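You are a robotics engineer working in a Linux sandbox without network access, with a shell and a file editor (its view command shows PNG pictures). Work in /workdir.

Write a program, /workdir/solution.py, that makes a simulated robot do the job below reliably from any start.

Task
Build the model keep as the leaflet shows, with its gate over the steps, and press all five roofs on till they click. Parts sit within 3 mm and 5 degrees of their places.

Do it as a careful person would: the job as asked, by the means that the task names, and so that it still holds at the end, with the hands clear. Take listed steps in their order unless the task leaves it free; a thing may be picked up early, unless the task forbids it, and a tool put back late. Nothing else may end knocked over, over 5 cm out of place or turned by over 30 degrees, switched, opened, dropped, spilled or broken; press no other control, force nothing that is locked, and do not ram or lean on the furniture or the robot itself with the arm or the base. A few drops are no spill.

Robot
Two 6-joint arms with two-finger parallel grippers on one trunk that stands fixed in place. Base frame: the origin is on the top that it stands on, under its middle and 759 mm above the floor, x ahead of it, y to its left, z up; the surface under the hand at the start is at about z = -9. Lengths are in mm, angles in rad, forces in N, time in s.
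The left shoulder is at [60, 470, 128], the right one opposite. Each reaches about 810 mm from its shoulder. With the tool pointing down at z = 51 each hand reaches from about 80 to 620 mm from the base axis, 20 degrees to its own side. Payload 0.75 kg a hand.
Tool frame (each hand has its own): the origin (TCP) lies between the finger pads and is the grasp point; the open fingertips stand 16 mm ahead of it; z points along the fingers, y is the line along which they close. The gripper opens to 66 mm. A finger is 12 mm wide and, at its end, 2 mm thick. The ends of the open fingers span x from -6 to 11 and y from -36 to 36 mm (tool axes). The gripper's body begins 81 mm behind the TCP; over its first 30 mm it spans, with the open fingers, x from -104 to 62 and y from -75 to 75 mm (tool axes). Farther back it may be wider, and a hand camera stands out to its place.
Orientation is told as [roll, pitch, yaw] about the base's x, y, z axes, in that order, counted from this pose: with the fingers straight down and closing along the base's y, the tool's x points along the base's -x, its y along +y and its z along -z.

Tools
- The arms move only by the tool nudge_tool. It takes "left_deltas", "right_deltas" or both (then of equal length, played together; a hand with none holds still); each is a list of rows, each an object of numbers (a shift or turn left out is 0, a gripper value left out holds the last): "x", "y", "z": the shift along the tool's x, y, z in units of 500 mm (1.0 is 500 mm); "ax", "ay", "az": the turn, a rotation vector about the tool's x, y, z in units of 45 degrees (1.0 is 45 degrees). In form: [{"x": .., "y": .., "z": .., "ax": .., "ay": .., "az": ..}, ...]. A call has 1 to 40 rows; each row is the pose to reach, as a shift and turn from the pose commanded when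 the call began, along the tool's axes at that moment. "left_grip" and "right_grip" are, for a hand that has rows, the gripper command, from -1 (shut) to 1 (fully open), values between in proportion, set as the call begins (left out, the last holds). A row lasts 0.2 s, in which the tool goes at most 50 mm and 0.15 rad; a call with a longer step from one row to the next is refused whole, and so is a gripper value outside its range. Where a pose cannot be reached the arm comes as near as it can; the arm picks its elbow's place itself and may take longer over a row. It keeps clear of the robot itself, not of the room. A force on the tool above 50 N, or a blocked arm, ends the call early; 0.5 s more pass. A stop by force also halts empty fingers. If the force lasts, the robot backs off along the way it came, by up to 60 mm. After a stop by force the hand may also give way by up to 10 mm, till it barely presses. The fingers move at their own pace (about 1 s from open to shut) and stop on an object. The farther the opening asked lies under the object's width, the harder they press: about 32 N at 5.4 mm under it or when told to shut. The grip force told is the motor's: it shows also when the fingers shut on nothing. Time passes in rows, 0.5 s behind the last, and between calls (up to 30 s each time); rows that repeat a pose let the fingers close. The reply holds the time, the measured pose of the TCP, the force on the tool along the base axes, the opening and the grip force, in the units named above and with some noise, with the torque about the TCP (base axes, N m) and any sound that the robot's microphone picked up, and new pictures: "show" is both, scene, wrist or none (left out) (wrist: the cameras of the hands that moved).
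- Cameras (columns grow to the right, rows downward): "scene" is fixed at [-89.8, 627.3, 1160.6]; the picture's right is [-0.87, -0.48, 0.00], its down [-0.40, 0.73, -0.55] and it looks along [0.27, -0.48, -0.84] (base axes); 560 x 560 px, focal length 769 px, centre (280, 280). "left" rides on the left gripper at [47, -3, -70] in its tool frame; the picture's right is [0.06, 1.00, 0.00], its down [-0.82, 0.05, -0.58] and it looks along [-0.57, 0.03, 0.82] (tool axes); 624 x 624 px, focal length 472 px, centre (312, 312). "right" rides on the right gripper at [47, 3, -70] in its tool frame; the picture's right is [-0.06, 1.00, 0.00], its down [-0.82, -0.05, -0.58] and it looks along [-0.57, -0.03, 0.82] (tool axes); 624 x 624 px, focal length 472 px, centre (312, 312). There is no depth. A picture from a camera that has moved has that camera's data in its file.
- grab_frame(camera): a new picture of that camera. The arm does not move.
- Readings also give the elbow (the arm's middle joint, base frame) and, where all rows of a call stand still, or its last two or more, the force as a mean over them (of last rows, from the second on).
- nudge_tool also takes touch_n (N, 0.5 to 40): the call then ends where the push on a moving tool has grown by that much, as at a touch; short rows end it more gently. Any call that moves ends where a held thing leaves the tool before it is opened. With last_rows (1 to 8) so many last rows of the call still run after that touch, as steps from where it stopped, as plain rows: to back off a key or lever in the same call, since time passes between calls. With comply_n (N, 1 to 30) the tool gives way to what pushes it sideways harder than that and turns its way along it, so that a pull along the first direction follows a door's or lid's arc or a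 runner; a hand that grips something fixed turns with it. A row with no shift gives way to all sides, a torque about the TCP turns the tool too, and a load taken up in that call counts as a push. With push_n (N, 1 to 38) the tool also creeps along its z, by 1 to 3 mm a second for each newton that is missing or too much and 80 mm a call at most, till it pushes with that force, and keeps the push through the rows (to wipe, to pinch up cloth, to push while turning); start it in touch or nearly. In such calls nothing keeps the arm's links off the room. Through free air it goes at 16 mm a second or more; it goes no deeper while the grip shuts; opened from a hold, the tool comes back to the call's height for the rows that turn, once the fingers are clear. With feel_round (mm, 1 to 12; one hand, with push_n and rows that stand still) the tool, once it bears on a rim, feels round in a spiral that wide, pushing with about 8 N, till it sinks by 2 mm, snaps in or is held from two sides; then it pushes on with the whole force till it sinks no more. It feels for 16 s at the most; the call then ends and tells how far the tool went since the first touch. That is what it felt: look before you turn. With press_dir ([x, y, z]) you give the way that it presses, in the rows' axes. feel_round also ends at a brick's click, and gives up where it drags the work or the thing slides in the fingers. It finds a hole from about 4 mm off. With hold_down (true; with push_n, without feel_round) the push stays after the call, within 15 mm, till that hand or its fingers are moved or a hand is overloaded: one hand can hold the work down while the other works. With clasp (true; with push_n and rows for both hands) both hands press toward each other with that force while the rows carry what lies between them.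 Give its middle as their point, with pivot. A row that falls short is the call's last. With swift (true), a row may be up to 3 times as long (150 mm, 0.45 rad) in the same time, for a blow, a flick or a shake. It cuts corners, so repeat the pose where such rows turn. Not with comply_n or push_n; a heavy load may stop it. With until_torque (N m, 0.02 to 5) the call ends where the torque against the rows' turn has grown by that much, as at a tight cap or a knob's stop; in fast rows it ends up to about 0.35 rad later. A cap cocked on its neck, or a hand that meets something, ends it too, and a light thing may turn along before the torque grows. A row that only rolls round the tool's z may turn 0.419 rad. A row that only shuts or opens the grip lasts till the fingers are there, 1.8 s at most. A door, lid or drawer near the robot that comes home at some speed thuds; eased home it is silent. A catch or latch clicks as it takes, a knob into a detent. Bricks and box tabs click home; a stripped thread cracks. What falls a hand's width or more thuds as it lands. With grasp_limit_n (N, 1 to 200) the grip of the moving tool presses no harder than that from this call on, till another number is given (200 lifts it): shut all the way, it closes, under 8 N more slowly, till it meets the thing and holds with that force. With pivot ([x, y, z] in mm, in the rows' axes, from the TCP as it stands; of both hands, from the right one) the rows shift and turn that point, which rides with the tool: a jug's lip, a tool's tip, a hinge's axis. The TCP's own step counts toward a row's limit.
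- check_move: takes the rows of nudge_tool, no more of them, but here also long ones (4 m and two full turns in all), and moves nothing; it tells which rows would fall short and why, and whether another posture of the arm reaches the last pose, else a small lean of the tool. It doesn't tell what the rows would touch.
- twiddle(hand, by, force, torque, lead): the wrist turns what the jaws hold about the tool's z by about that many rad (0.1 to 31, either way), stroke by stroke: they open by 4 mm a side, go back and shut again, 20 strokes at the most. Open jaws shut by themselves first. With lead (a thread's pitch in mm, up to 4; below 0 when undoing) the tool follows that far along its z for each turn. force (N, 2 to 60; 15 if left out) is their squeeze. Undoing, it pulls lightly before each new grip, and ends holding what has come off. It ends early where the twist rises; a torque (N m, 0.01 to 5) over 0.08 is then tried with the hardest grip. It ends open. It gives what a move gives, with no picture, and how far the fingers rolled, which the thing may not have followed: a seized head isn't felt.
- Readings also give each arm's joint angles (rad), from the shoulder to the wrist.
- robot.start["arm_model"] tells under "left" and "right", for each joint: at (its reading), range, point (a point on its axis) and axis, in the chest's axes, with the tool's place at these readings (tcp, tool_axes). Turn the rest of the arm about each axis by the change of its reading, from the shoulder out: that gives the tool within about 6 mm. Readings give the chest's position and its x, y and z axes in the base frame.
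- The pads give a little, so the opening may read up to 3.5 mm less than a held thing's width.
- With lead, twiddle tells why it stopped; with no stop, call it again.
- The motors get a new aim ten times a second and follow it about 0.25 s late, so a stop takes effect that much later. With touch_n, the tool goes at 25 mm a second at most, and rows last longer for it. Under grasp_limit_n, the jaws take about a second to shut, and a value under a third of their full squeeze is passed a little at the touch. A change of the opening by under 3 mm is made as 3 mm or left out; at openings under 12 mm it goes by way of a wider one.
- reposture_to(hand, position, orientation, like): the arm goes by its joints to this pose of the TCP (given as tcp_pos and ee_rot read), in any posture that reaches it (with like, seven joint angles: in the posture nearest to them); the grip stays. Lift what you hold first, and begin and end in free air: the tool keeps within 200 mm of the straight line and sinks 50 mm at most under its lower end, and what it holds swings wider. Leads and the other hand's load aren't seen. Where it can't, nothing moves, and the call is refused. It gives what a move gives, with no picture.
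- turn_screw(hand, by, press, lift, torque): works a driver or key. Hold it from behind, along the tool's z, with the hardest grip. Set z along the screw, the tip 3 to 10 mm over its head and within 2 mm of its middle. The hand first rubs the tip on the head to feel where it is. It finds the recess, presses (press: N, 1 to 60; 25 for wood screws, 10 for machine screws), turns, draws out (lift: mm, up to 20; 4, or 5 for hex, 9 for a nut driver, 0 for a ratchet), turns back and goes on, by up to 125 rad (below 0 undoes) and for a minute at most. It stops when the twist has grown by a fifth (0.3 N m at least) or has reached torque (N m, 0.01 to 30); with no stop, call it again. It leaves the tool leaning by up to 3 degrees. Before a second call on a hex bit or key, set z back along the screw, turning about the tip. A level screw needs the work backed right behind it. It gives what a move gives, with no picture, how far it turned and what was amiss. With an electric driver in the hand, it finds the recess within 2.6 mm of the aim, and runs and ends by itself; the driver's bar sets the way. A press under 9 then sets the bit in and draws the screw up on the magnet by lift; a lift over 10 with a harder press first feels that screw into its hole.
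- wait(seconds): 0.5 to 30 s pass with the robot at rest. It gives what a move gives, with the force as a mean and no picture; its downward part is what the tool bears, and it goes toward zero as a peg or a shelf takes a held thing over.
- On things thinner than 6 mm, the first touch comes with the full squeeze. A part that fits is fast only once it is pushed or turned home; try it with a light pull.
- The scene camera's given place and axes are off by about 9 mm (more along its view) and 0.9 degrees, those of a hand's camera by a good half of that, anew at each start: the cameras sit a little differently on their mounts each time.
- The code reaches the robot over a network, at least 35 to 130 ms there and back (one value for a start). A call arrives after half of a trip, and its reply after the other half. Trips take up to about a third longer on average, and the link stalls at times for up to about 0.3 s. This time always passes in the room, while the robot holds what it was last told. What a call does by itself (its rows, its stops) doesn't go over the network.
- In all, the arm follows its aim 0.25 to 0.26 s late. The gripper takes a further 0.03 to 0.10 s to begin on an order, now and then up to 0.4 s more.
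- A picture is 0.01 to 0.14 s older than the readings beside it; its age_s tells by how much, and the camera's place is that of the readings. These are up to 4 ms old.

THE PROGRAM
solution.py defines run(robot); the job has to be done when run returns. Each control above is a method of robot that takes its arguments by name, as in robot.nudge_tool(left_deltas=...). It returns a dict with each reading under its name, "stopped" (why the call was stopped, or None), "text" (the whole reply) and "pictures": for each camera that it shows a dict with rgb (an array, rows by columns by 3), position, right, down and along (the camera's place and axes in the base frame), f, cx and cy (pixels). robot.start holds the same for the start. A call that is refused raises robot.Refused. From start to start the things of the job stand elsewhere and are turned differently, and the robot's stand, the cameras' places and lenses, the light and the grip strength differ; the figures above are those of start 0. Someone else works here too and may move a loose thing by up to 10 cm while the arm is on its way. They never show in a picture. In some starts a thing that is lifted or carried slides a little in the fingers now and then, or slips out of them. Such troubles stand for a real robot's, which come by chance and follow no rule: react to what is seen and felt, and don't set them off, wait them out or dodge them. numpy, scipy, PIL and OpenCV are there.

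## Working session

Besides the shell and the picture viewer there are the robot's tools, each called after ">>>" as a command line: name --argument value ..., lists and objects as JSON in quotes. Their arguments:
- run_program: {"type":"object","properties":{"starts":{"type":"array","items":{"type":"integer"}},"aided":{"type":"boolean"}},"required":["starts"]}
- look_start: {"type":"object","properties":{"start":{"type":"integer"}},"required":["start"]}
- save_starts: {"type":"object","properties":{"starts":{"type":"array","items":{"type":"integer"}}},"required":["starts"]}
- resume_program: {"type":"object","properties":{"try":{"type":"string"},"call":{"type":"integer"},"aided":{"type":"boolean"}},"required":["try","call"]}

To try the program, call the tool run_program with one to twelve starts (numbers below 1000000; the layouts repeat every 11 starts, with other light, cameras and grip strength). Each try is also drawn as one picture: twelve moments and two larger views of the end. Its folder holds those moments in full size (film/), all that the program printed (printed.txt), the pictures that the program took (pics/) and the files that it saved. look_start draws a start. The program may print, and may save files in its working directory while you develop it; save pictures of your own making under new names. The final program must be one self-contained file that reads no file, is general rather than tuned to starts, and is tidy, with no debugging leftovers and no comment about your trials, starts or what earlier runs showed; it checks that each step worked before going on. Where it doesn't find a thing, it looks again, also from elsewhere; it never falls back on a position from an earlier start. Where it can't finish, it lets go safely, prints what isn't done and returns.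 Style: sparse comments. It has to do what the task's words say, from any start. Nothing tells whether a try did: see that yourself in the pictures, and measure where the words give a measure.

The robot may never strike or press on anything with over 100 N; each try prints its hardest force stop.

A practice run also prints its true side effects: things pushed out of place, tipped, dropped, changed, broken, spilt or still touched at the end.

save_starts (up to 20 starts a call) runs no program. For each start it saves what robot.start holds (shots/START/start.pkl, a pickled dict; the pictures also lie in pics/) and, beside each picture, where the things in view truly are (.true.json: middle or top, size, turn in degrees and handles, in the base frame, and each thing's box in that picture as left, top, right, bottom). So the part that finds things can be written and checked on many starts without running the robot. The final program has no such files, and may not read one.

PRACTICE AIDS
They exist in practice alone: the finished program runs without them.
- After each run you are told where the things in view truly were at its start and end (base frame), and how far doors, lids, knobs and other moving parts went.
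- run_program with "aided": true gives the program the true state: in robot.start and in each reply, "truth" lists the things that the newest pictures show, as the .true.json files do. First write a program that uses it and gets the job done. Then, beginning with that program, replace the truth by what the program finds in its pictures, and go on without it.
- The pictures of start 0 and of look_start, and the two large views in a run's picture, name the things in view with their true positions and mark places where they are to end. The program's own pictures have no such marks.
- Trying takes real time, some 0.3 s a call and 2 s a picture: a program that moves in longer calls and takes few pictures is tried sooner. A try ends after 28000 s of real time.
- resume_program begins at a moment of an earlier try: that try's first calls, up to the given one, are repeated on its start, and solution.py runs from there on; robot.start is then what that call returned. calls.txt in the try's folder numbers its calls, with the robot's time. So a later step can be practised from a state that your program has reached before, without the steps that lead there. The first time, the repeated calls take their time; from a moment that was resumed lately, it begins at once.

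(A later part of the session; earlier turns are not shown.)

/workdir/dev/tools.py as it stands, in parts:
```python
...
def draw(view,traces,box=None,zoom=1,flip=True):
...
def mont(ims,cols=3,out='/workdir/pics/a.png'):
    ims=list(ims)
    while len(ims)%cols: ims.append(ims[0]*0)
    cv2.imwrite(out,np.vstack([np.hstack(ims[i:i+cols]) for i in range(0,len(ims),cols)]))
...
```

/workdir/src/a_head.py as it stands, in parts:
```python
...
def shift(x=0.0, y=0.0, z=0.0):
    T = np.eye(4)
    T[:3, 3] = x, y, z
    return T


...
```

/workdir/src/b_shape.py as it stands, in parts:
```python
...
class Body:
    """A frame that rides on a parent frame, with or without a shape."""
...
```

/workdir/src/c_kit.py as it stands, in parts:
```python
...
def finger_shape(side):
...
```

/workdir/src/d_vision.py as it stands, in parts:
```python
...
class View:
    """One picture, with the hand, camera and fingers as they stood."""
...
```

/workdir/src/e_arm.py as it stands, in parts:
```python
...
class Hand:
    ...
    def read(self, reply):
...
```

```bash
cd /workdir && cat > dev/load.py <<'E'
exec(open('/workdir/dev/tools.py').read())
import json
def load(run):
    f=open(run+'/views.pkl','rb'); R=[]
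    while True:
        try: R.append(pickle.load(f))
        except EOFError: break
    P=sorted([p for p in glob.glob(run+'/pics/*.png') if not os.path.basename(p).startswith('000')],key=lambda p:int(os.path.basename(p).split('_')[0]))
    if len(P)!=len(R): print('pics',len(P),'views',len(R))
    for r,p in zip(R,P): r['file']=p
    return R
FS={k:finger_shape(k) for k in (1,-1)}
def mkview(r):
    j=json.load(open(r['file'][:-4]+'.json'))
    rgb=cv2.imread(r['file'])[...,::-1]
    w=Body('wrist',None,r['wrist'].copy())
    v=View(dict(rgb=rgb,f=j['f'],cx=312,cy=312),w,r['mount'].copy(),[Body('finger',s,shift(y=k*r['opening']/2),w) for k,s in FS.items()])
    v.n=r['n']; v.tag=r['tag']; v.side=r['side']
    return v
def plain(vs,cols=3,box=None,zoom=1):
    ims=[]
    for v in vs:
        im=draw(v,[],box,zoom); cv2.putText(im,f'{v.n} {v.tag}',(3,14),0,0.5,(0,255,255),1); ims.append(im)
    mont(ims,cols)
E
OMP_NUM_THREADS=1 python3 -c "
exec(open('dev/load.py').read())
R=load('runs/007_start5')
plain([mkview(r) for r in R if r['tag']=='tower'])
"
```

```text
(no output)
```

View /workdir/pics/a.png

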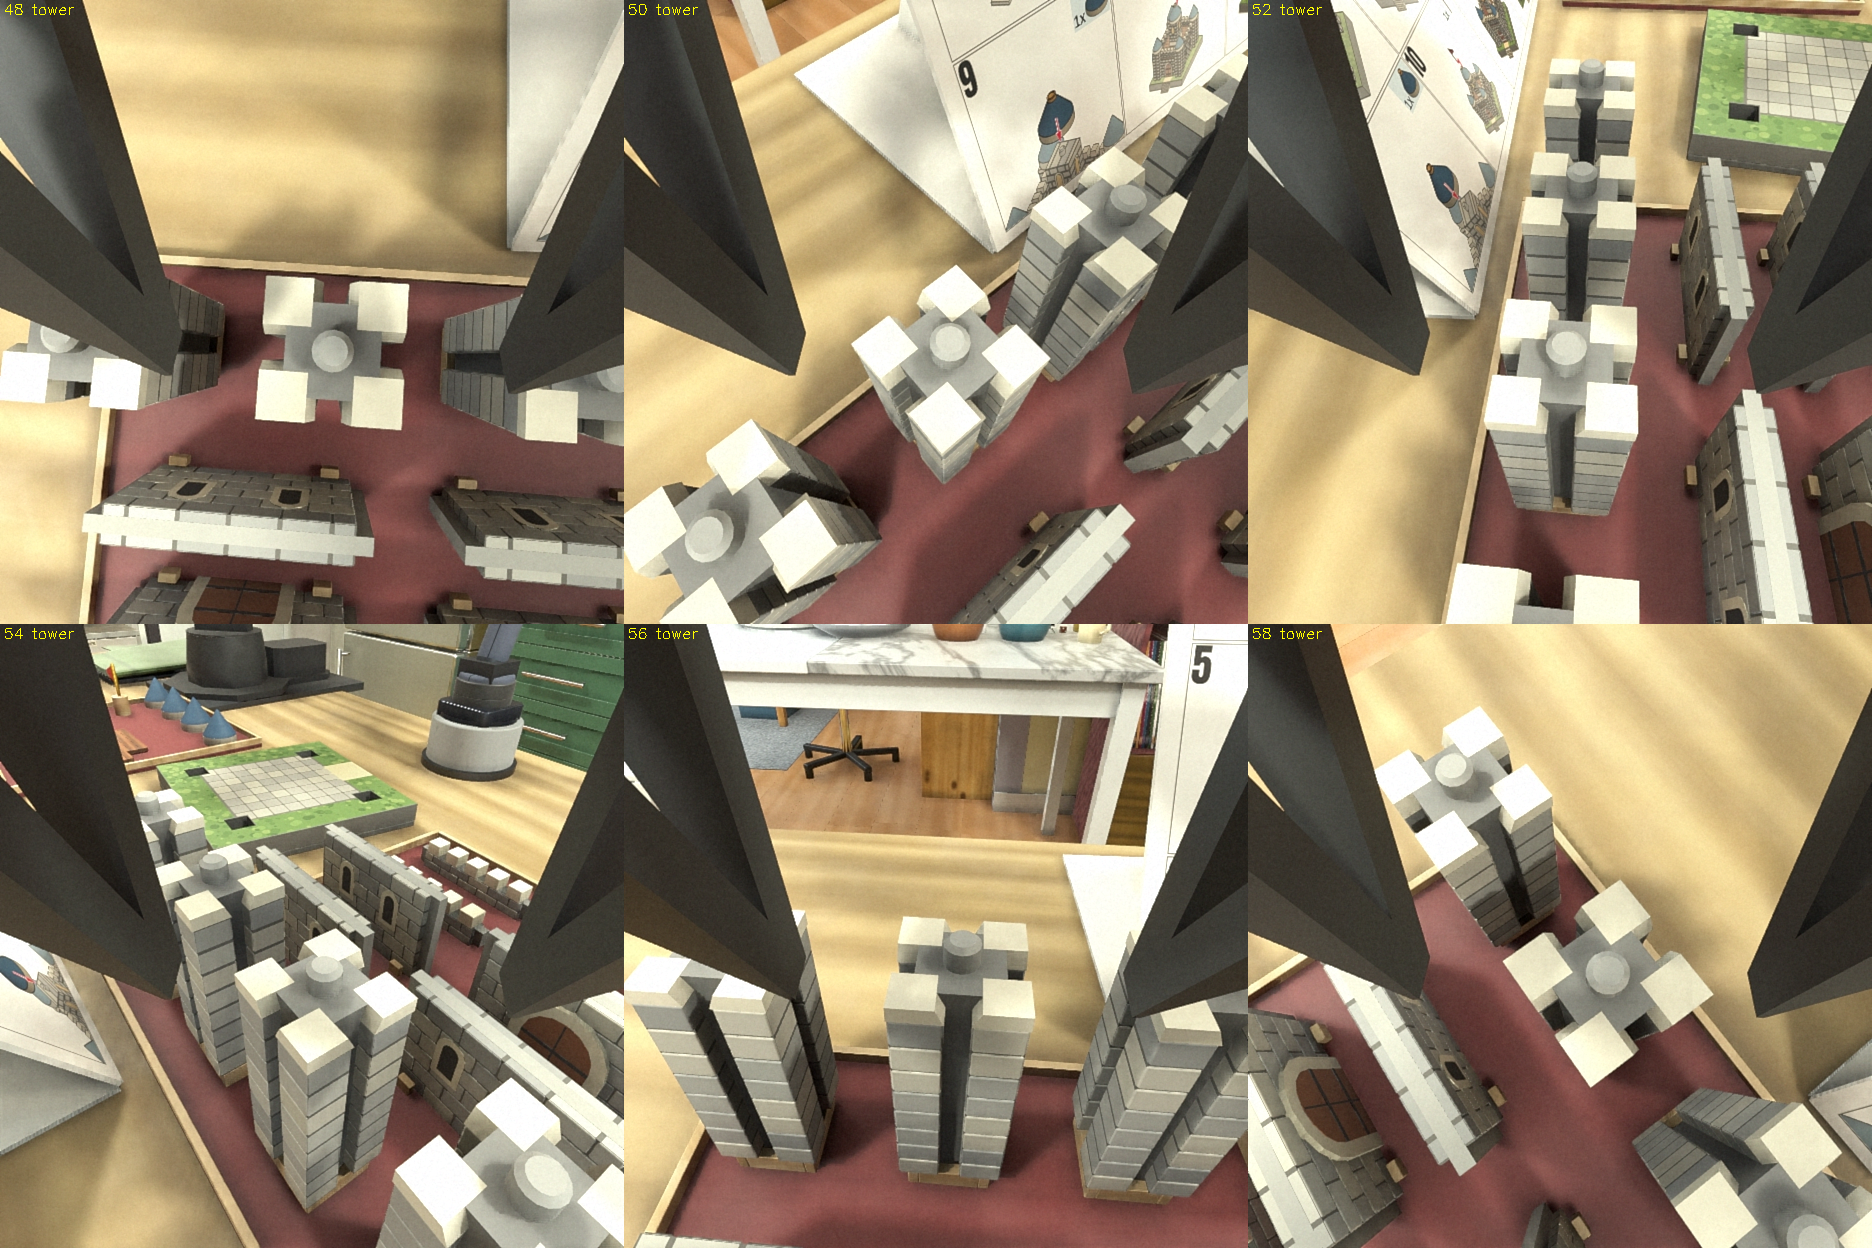

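```bash
cd /workdir && OMP_NUM_THREADS=1 python3 -c "
exec(open('dev/load.py').read())
R=load('runs/007_start5')
plain([mkview(r) for r in R if r['n'] in (95,100,102,104,108,112)])
os.rename('pics/a.png','pics/b.png')
plain([mkview(r) for r in R if r['n'] in (62,66,73,83,85,87)])
"
```

```text
(no output)
```

View /workdir/pics/b.png

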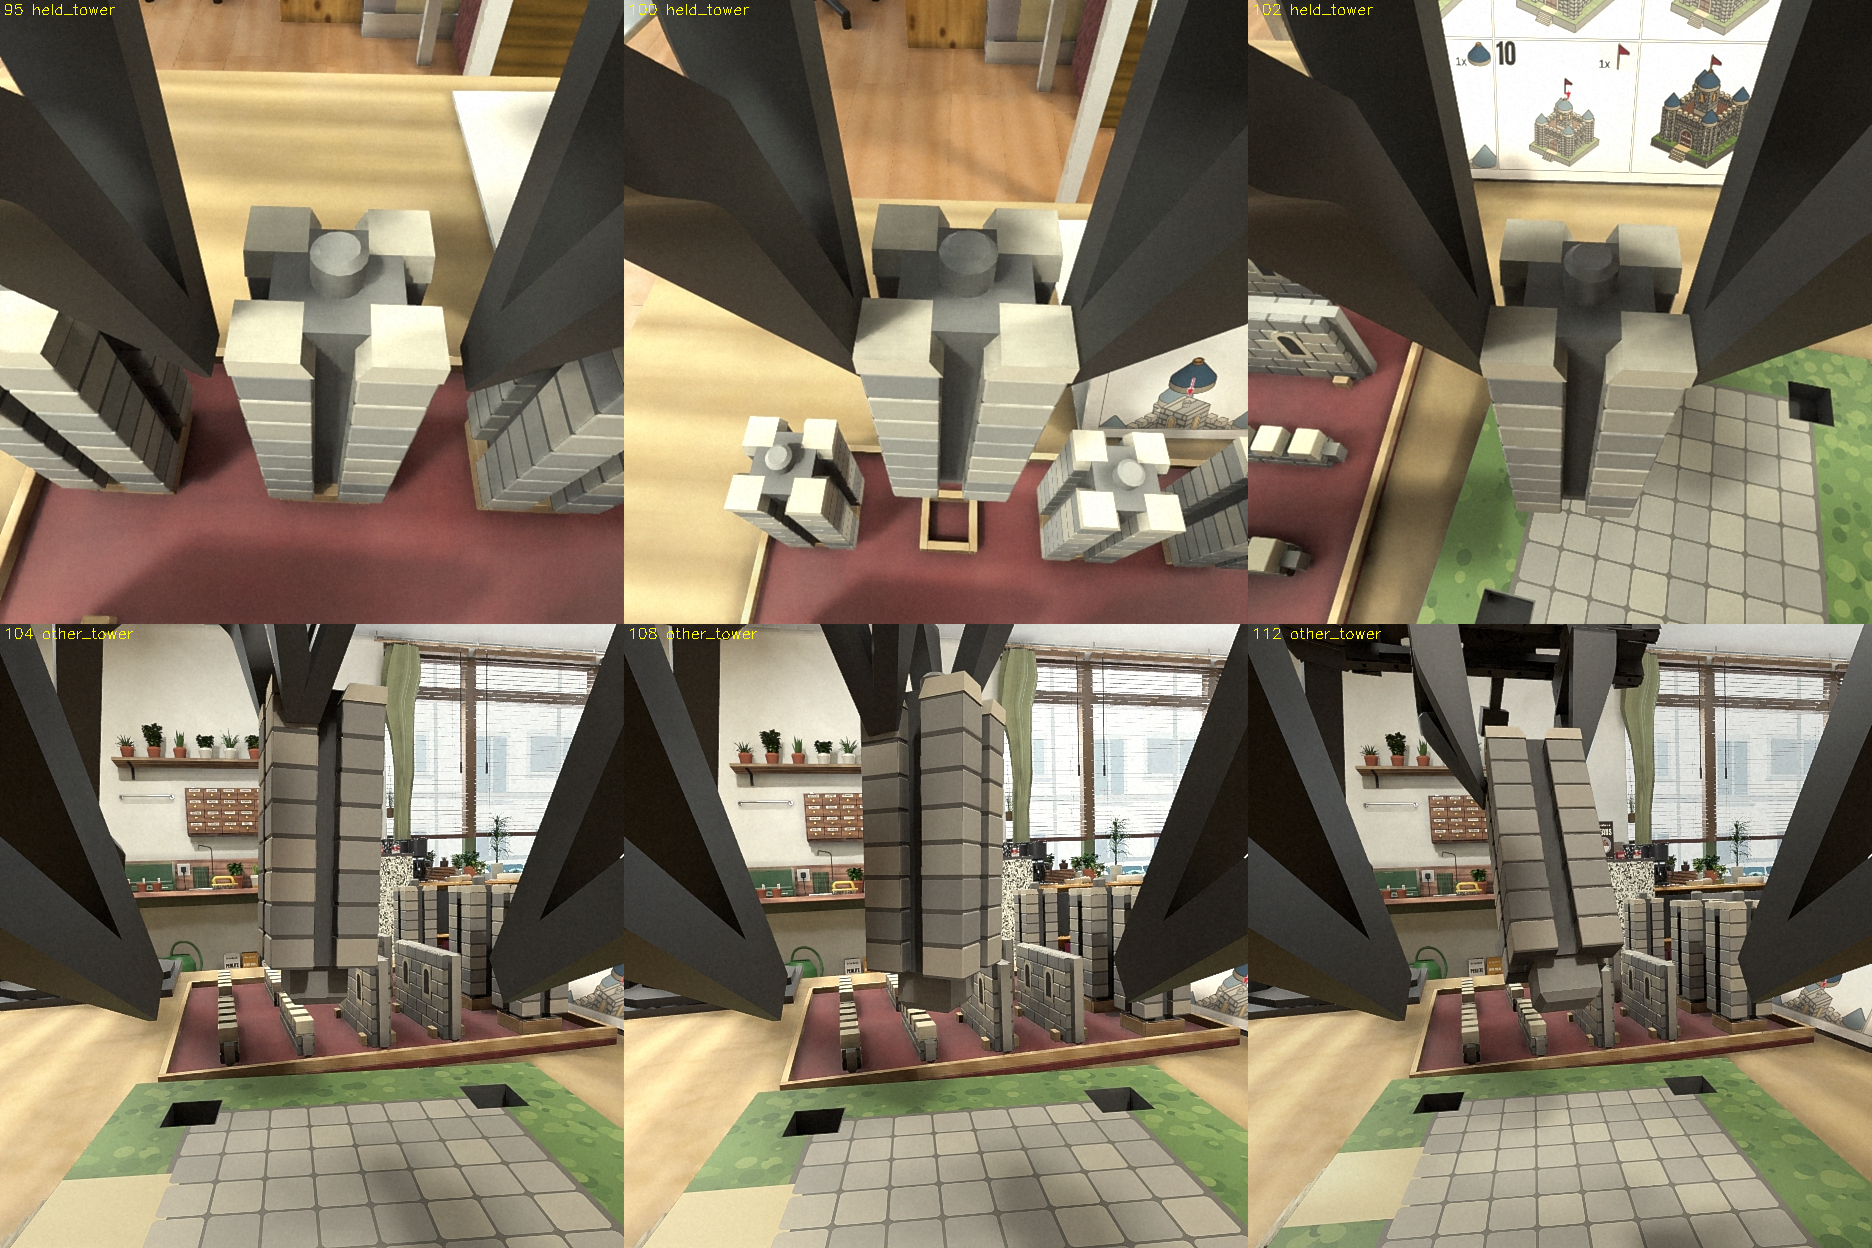

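View /workdir/pics/a.png

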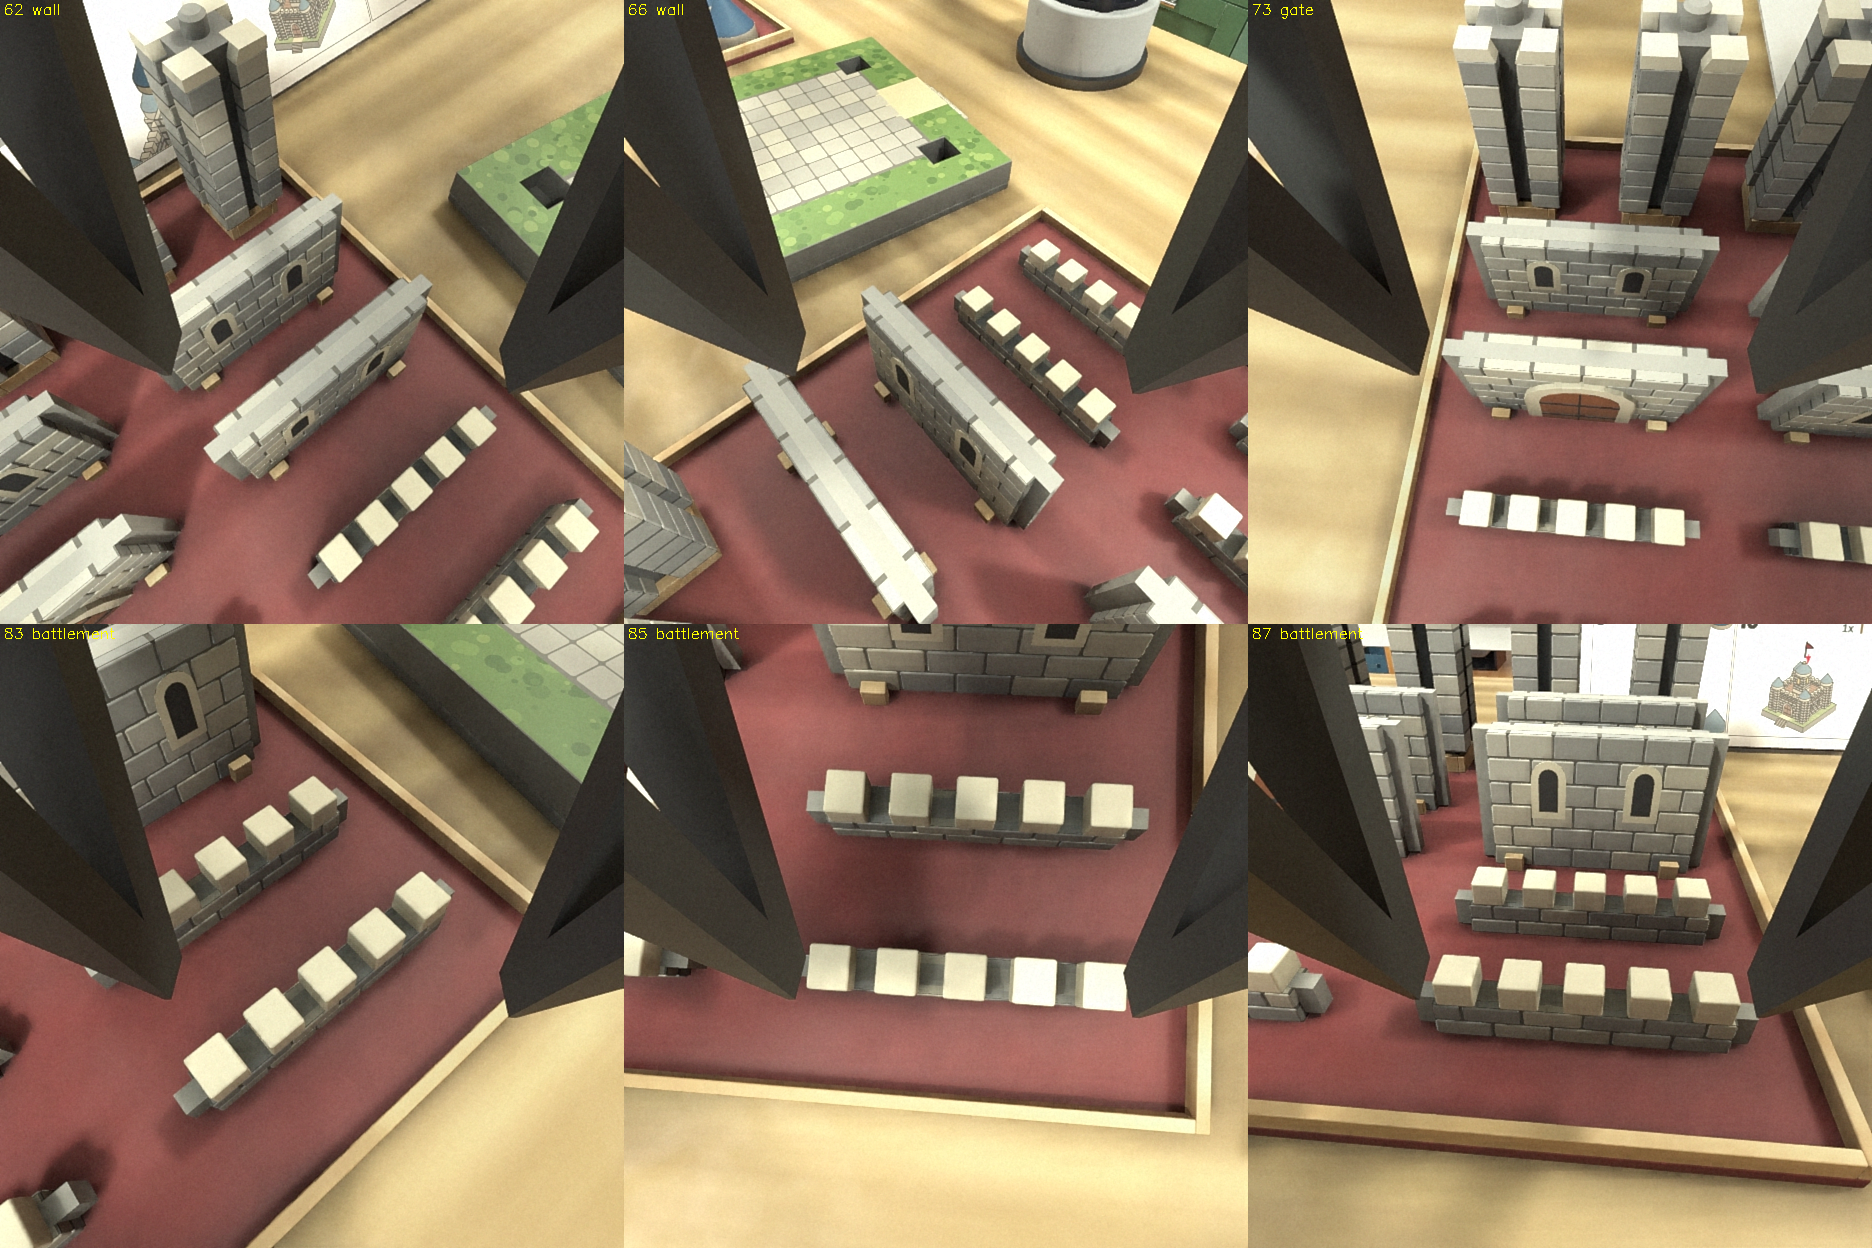

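```bash
cd /workdir && OMP_NUM_THREADS=1 python3 -c "
exec(open('dev/load.py').read())
R=load('runs/007_start5')
plain([mkview(r) for r in R if r['n'] in (123,131,133,143,151,153)])
os.rename('pics/a.png','pics/b.png')
plain([mkview(r) for r in R if r['n'] in (161,163,179,192,196,200)])
"
```

```text
(no output)
```

View /workdir/pics/b.png

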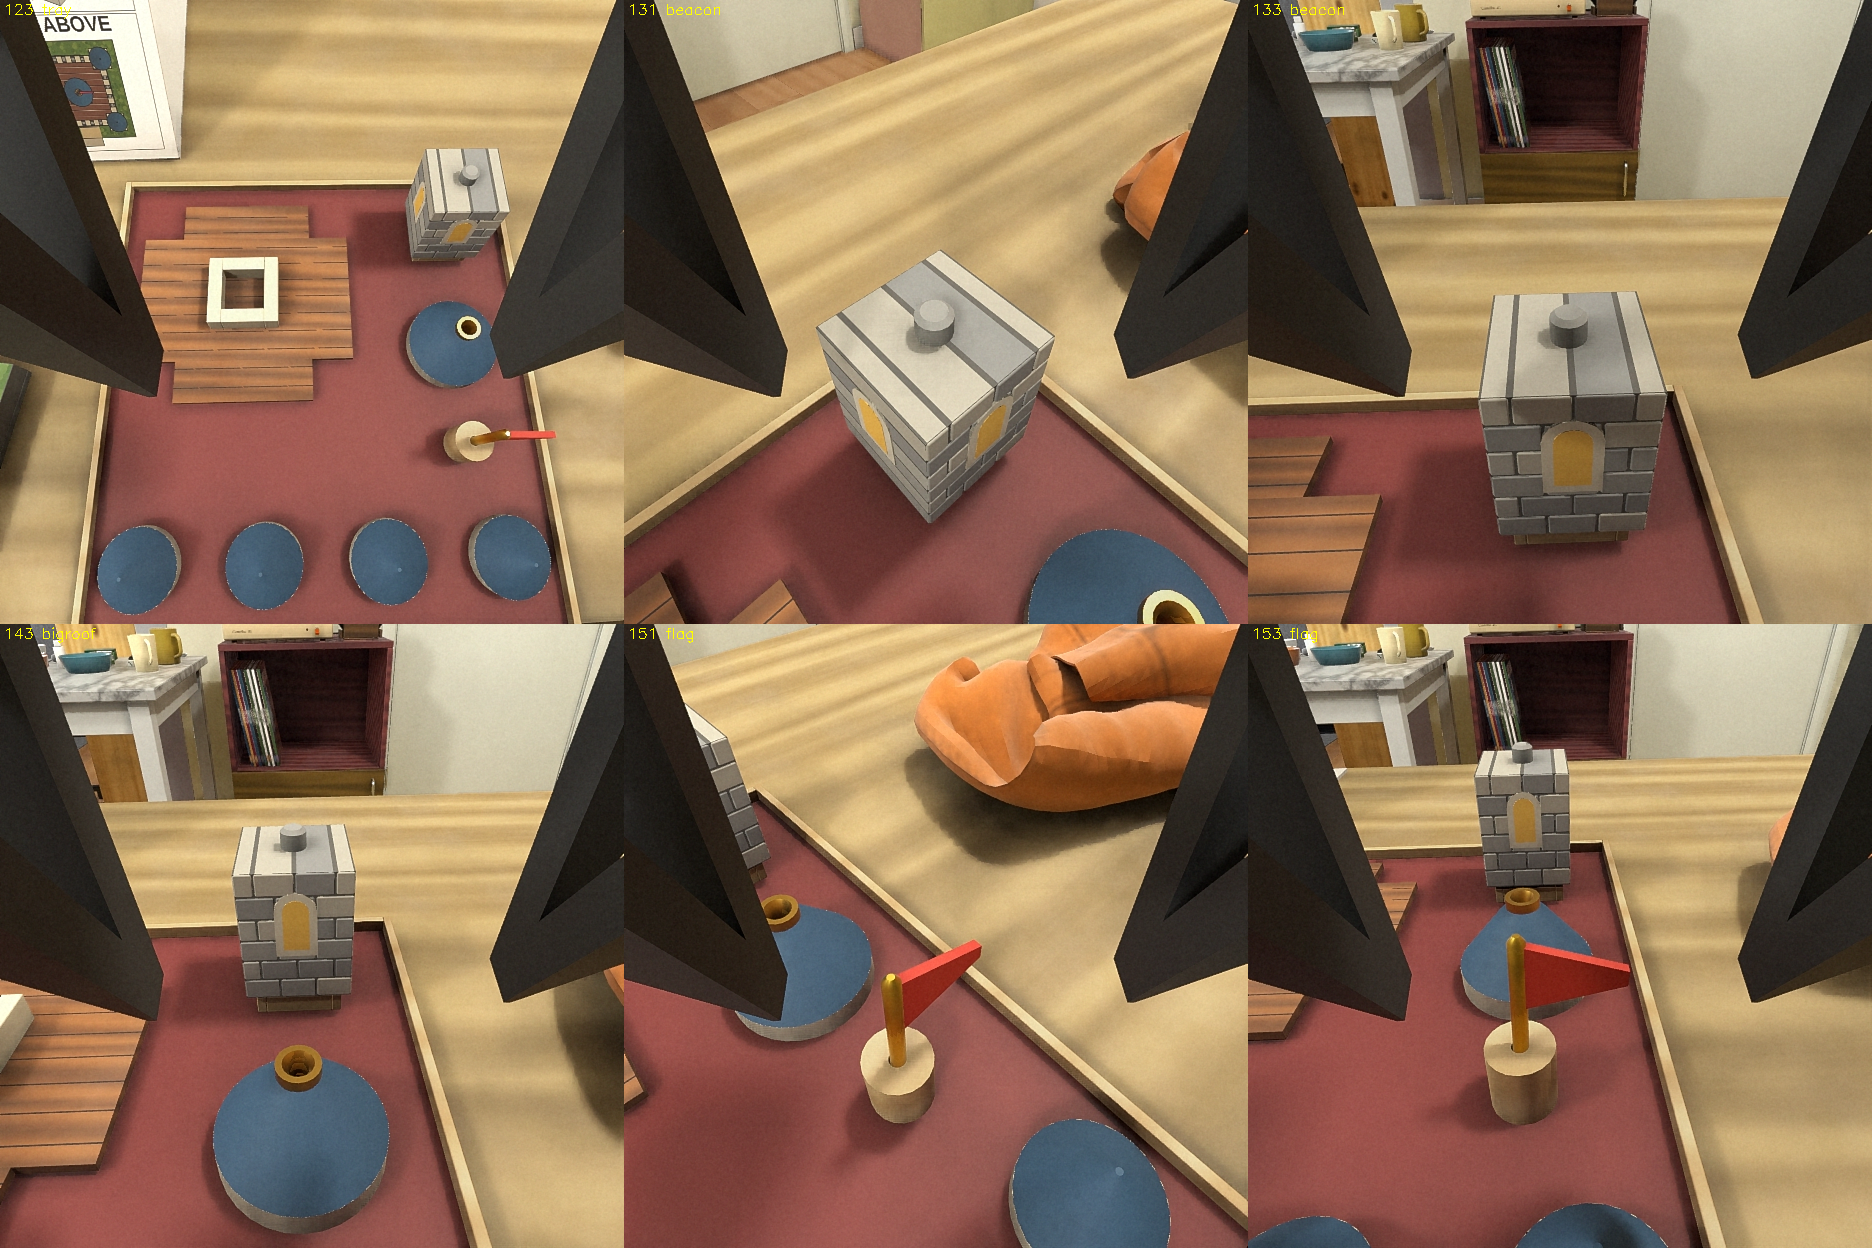

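View /workdir/pics/a.png

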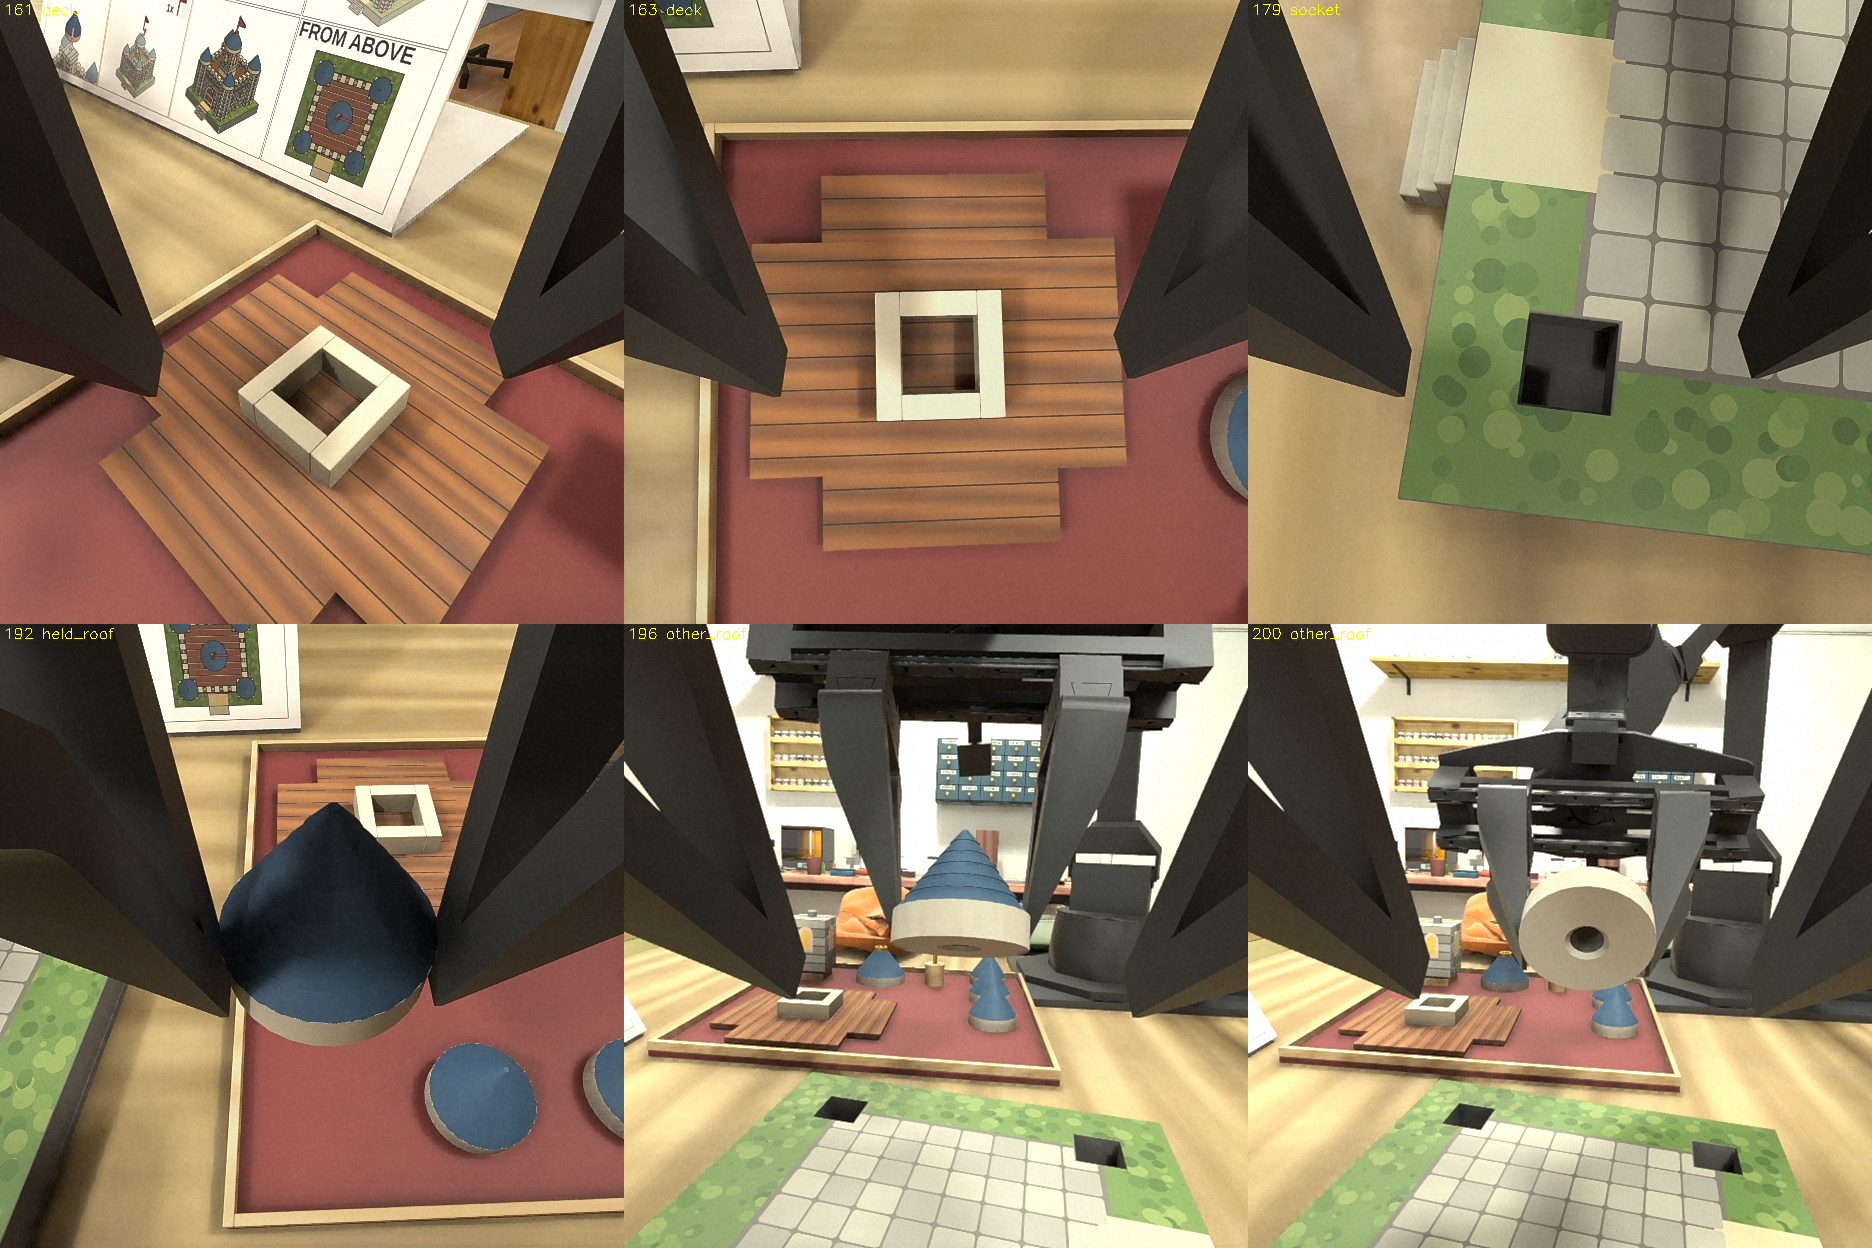

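```bash
cd /workdir && OMP_NUM_THREADS=1 python3 -c "
exec(open('dev/load.py').read())
R={r['n']:r for r in load('runs/007_start5')}
def z(n,x,y,h): 
    x,y=624-x,624-y
    return draw(mkview(R[n]),[],(x-h,y-h,x+h,y+h),600/(2*h))
mont([z(161,345,120,80),z(192,212,40,55),z(161,225,85,60),z(112,305,350,60),z(200,338,310,75),z(143,298,445,40)])
"; ls runs/ runs/003*/pics | head -40
```

```text
runs/:
002_start1
003_start0
004_start0
004_start2
005_start3
005_start4
005_start5
006_start5
007_start5

runs/003_start0/pics:
000_left.json
000_left.png
000_right.json
000_right.png
000_scene.json
000_scene.png
001_right.json
001_right.png
002_left.json
002_left.png
003_left.json
003_left.png
005_left.json
005_left.png
006_left.json
006_left.png
007_left.json
007_left.png
008_left.json
008_left.png
010_left.json
010_left.png
011_left.json
011_left.png
014_left.json
014_left.png
015_left.json
015_left.png
```

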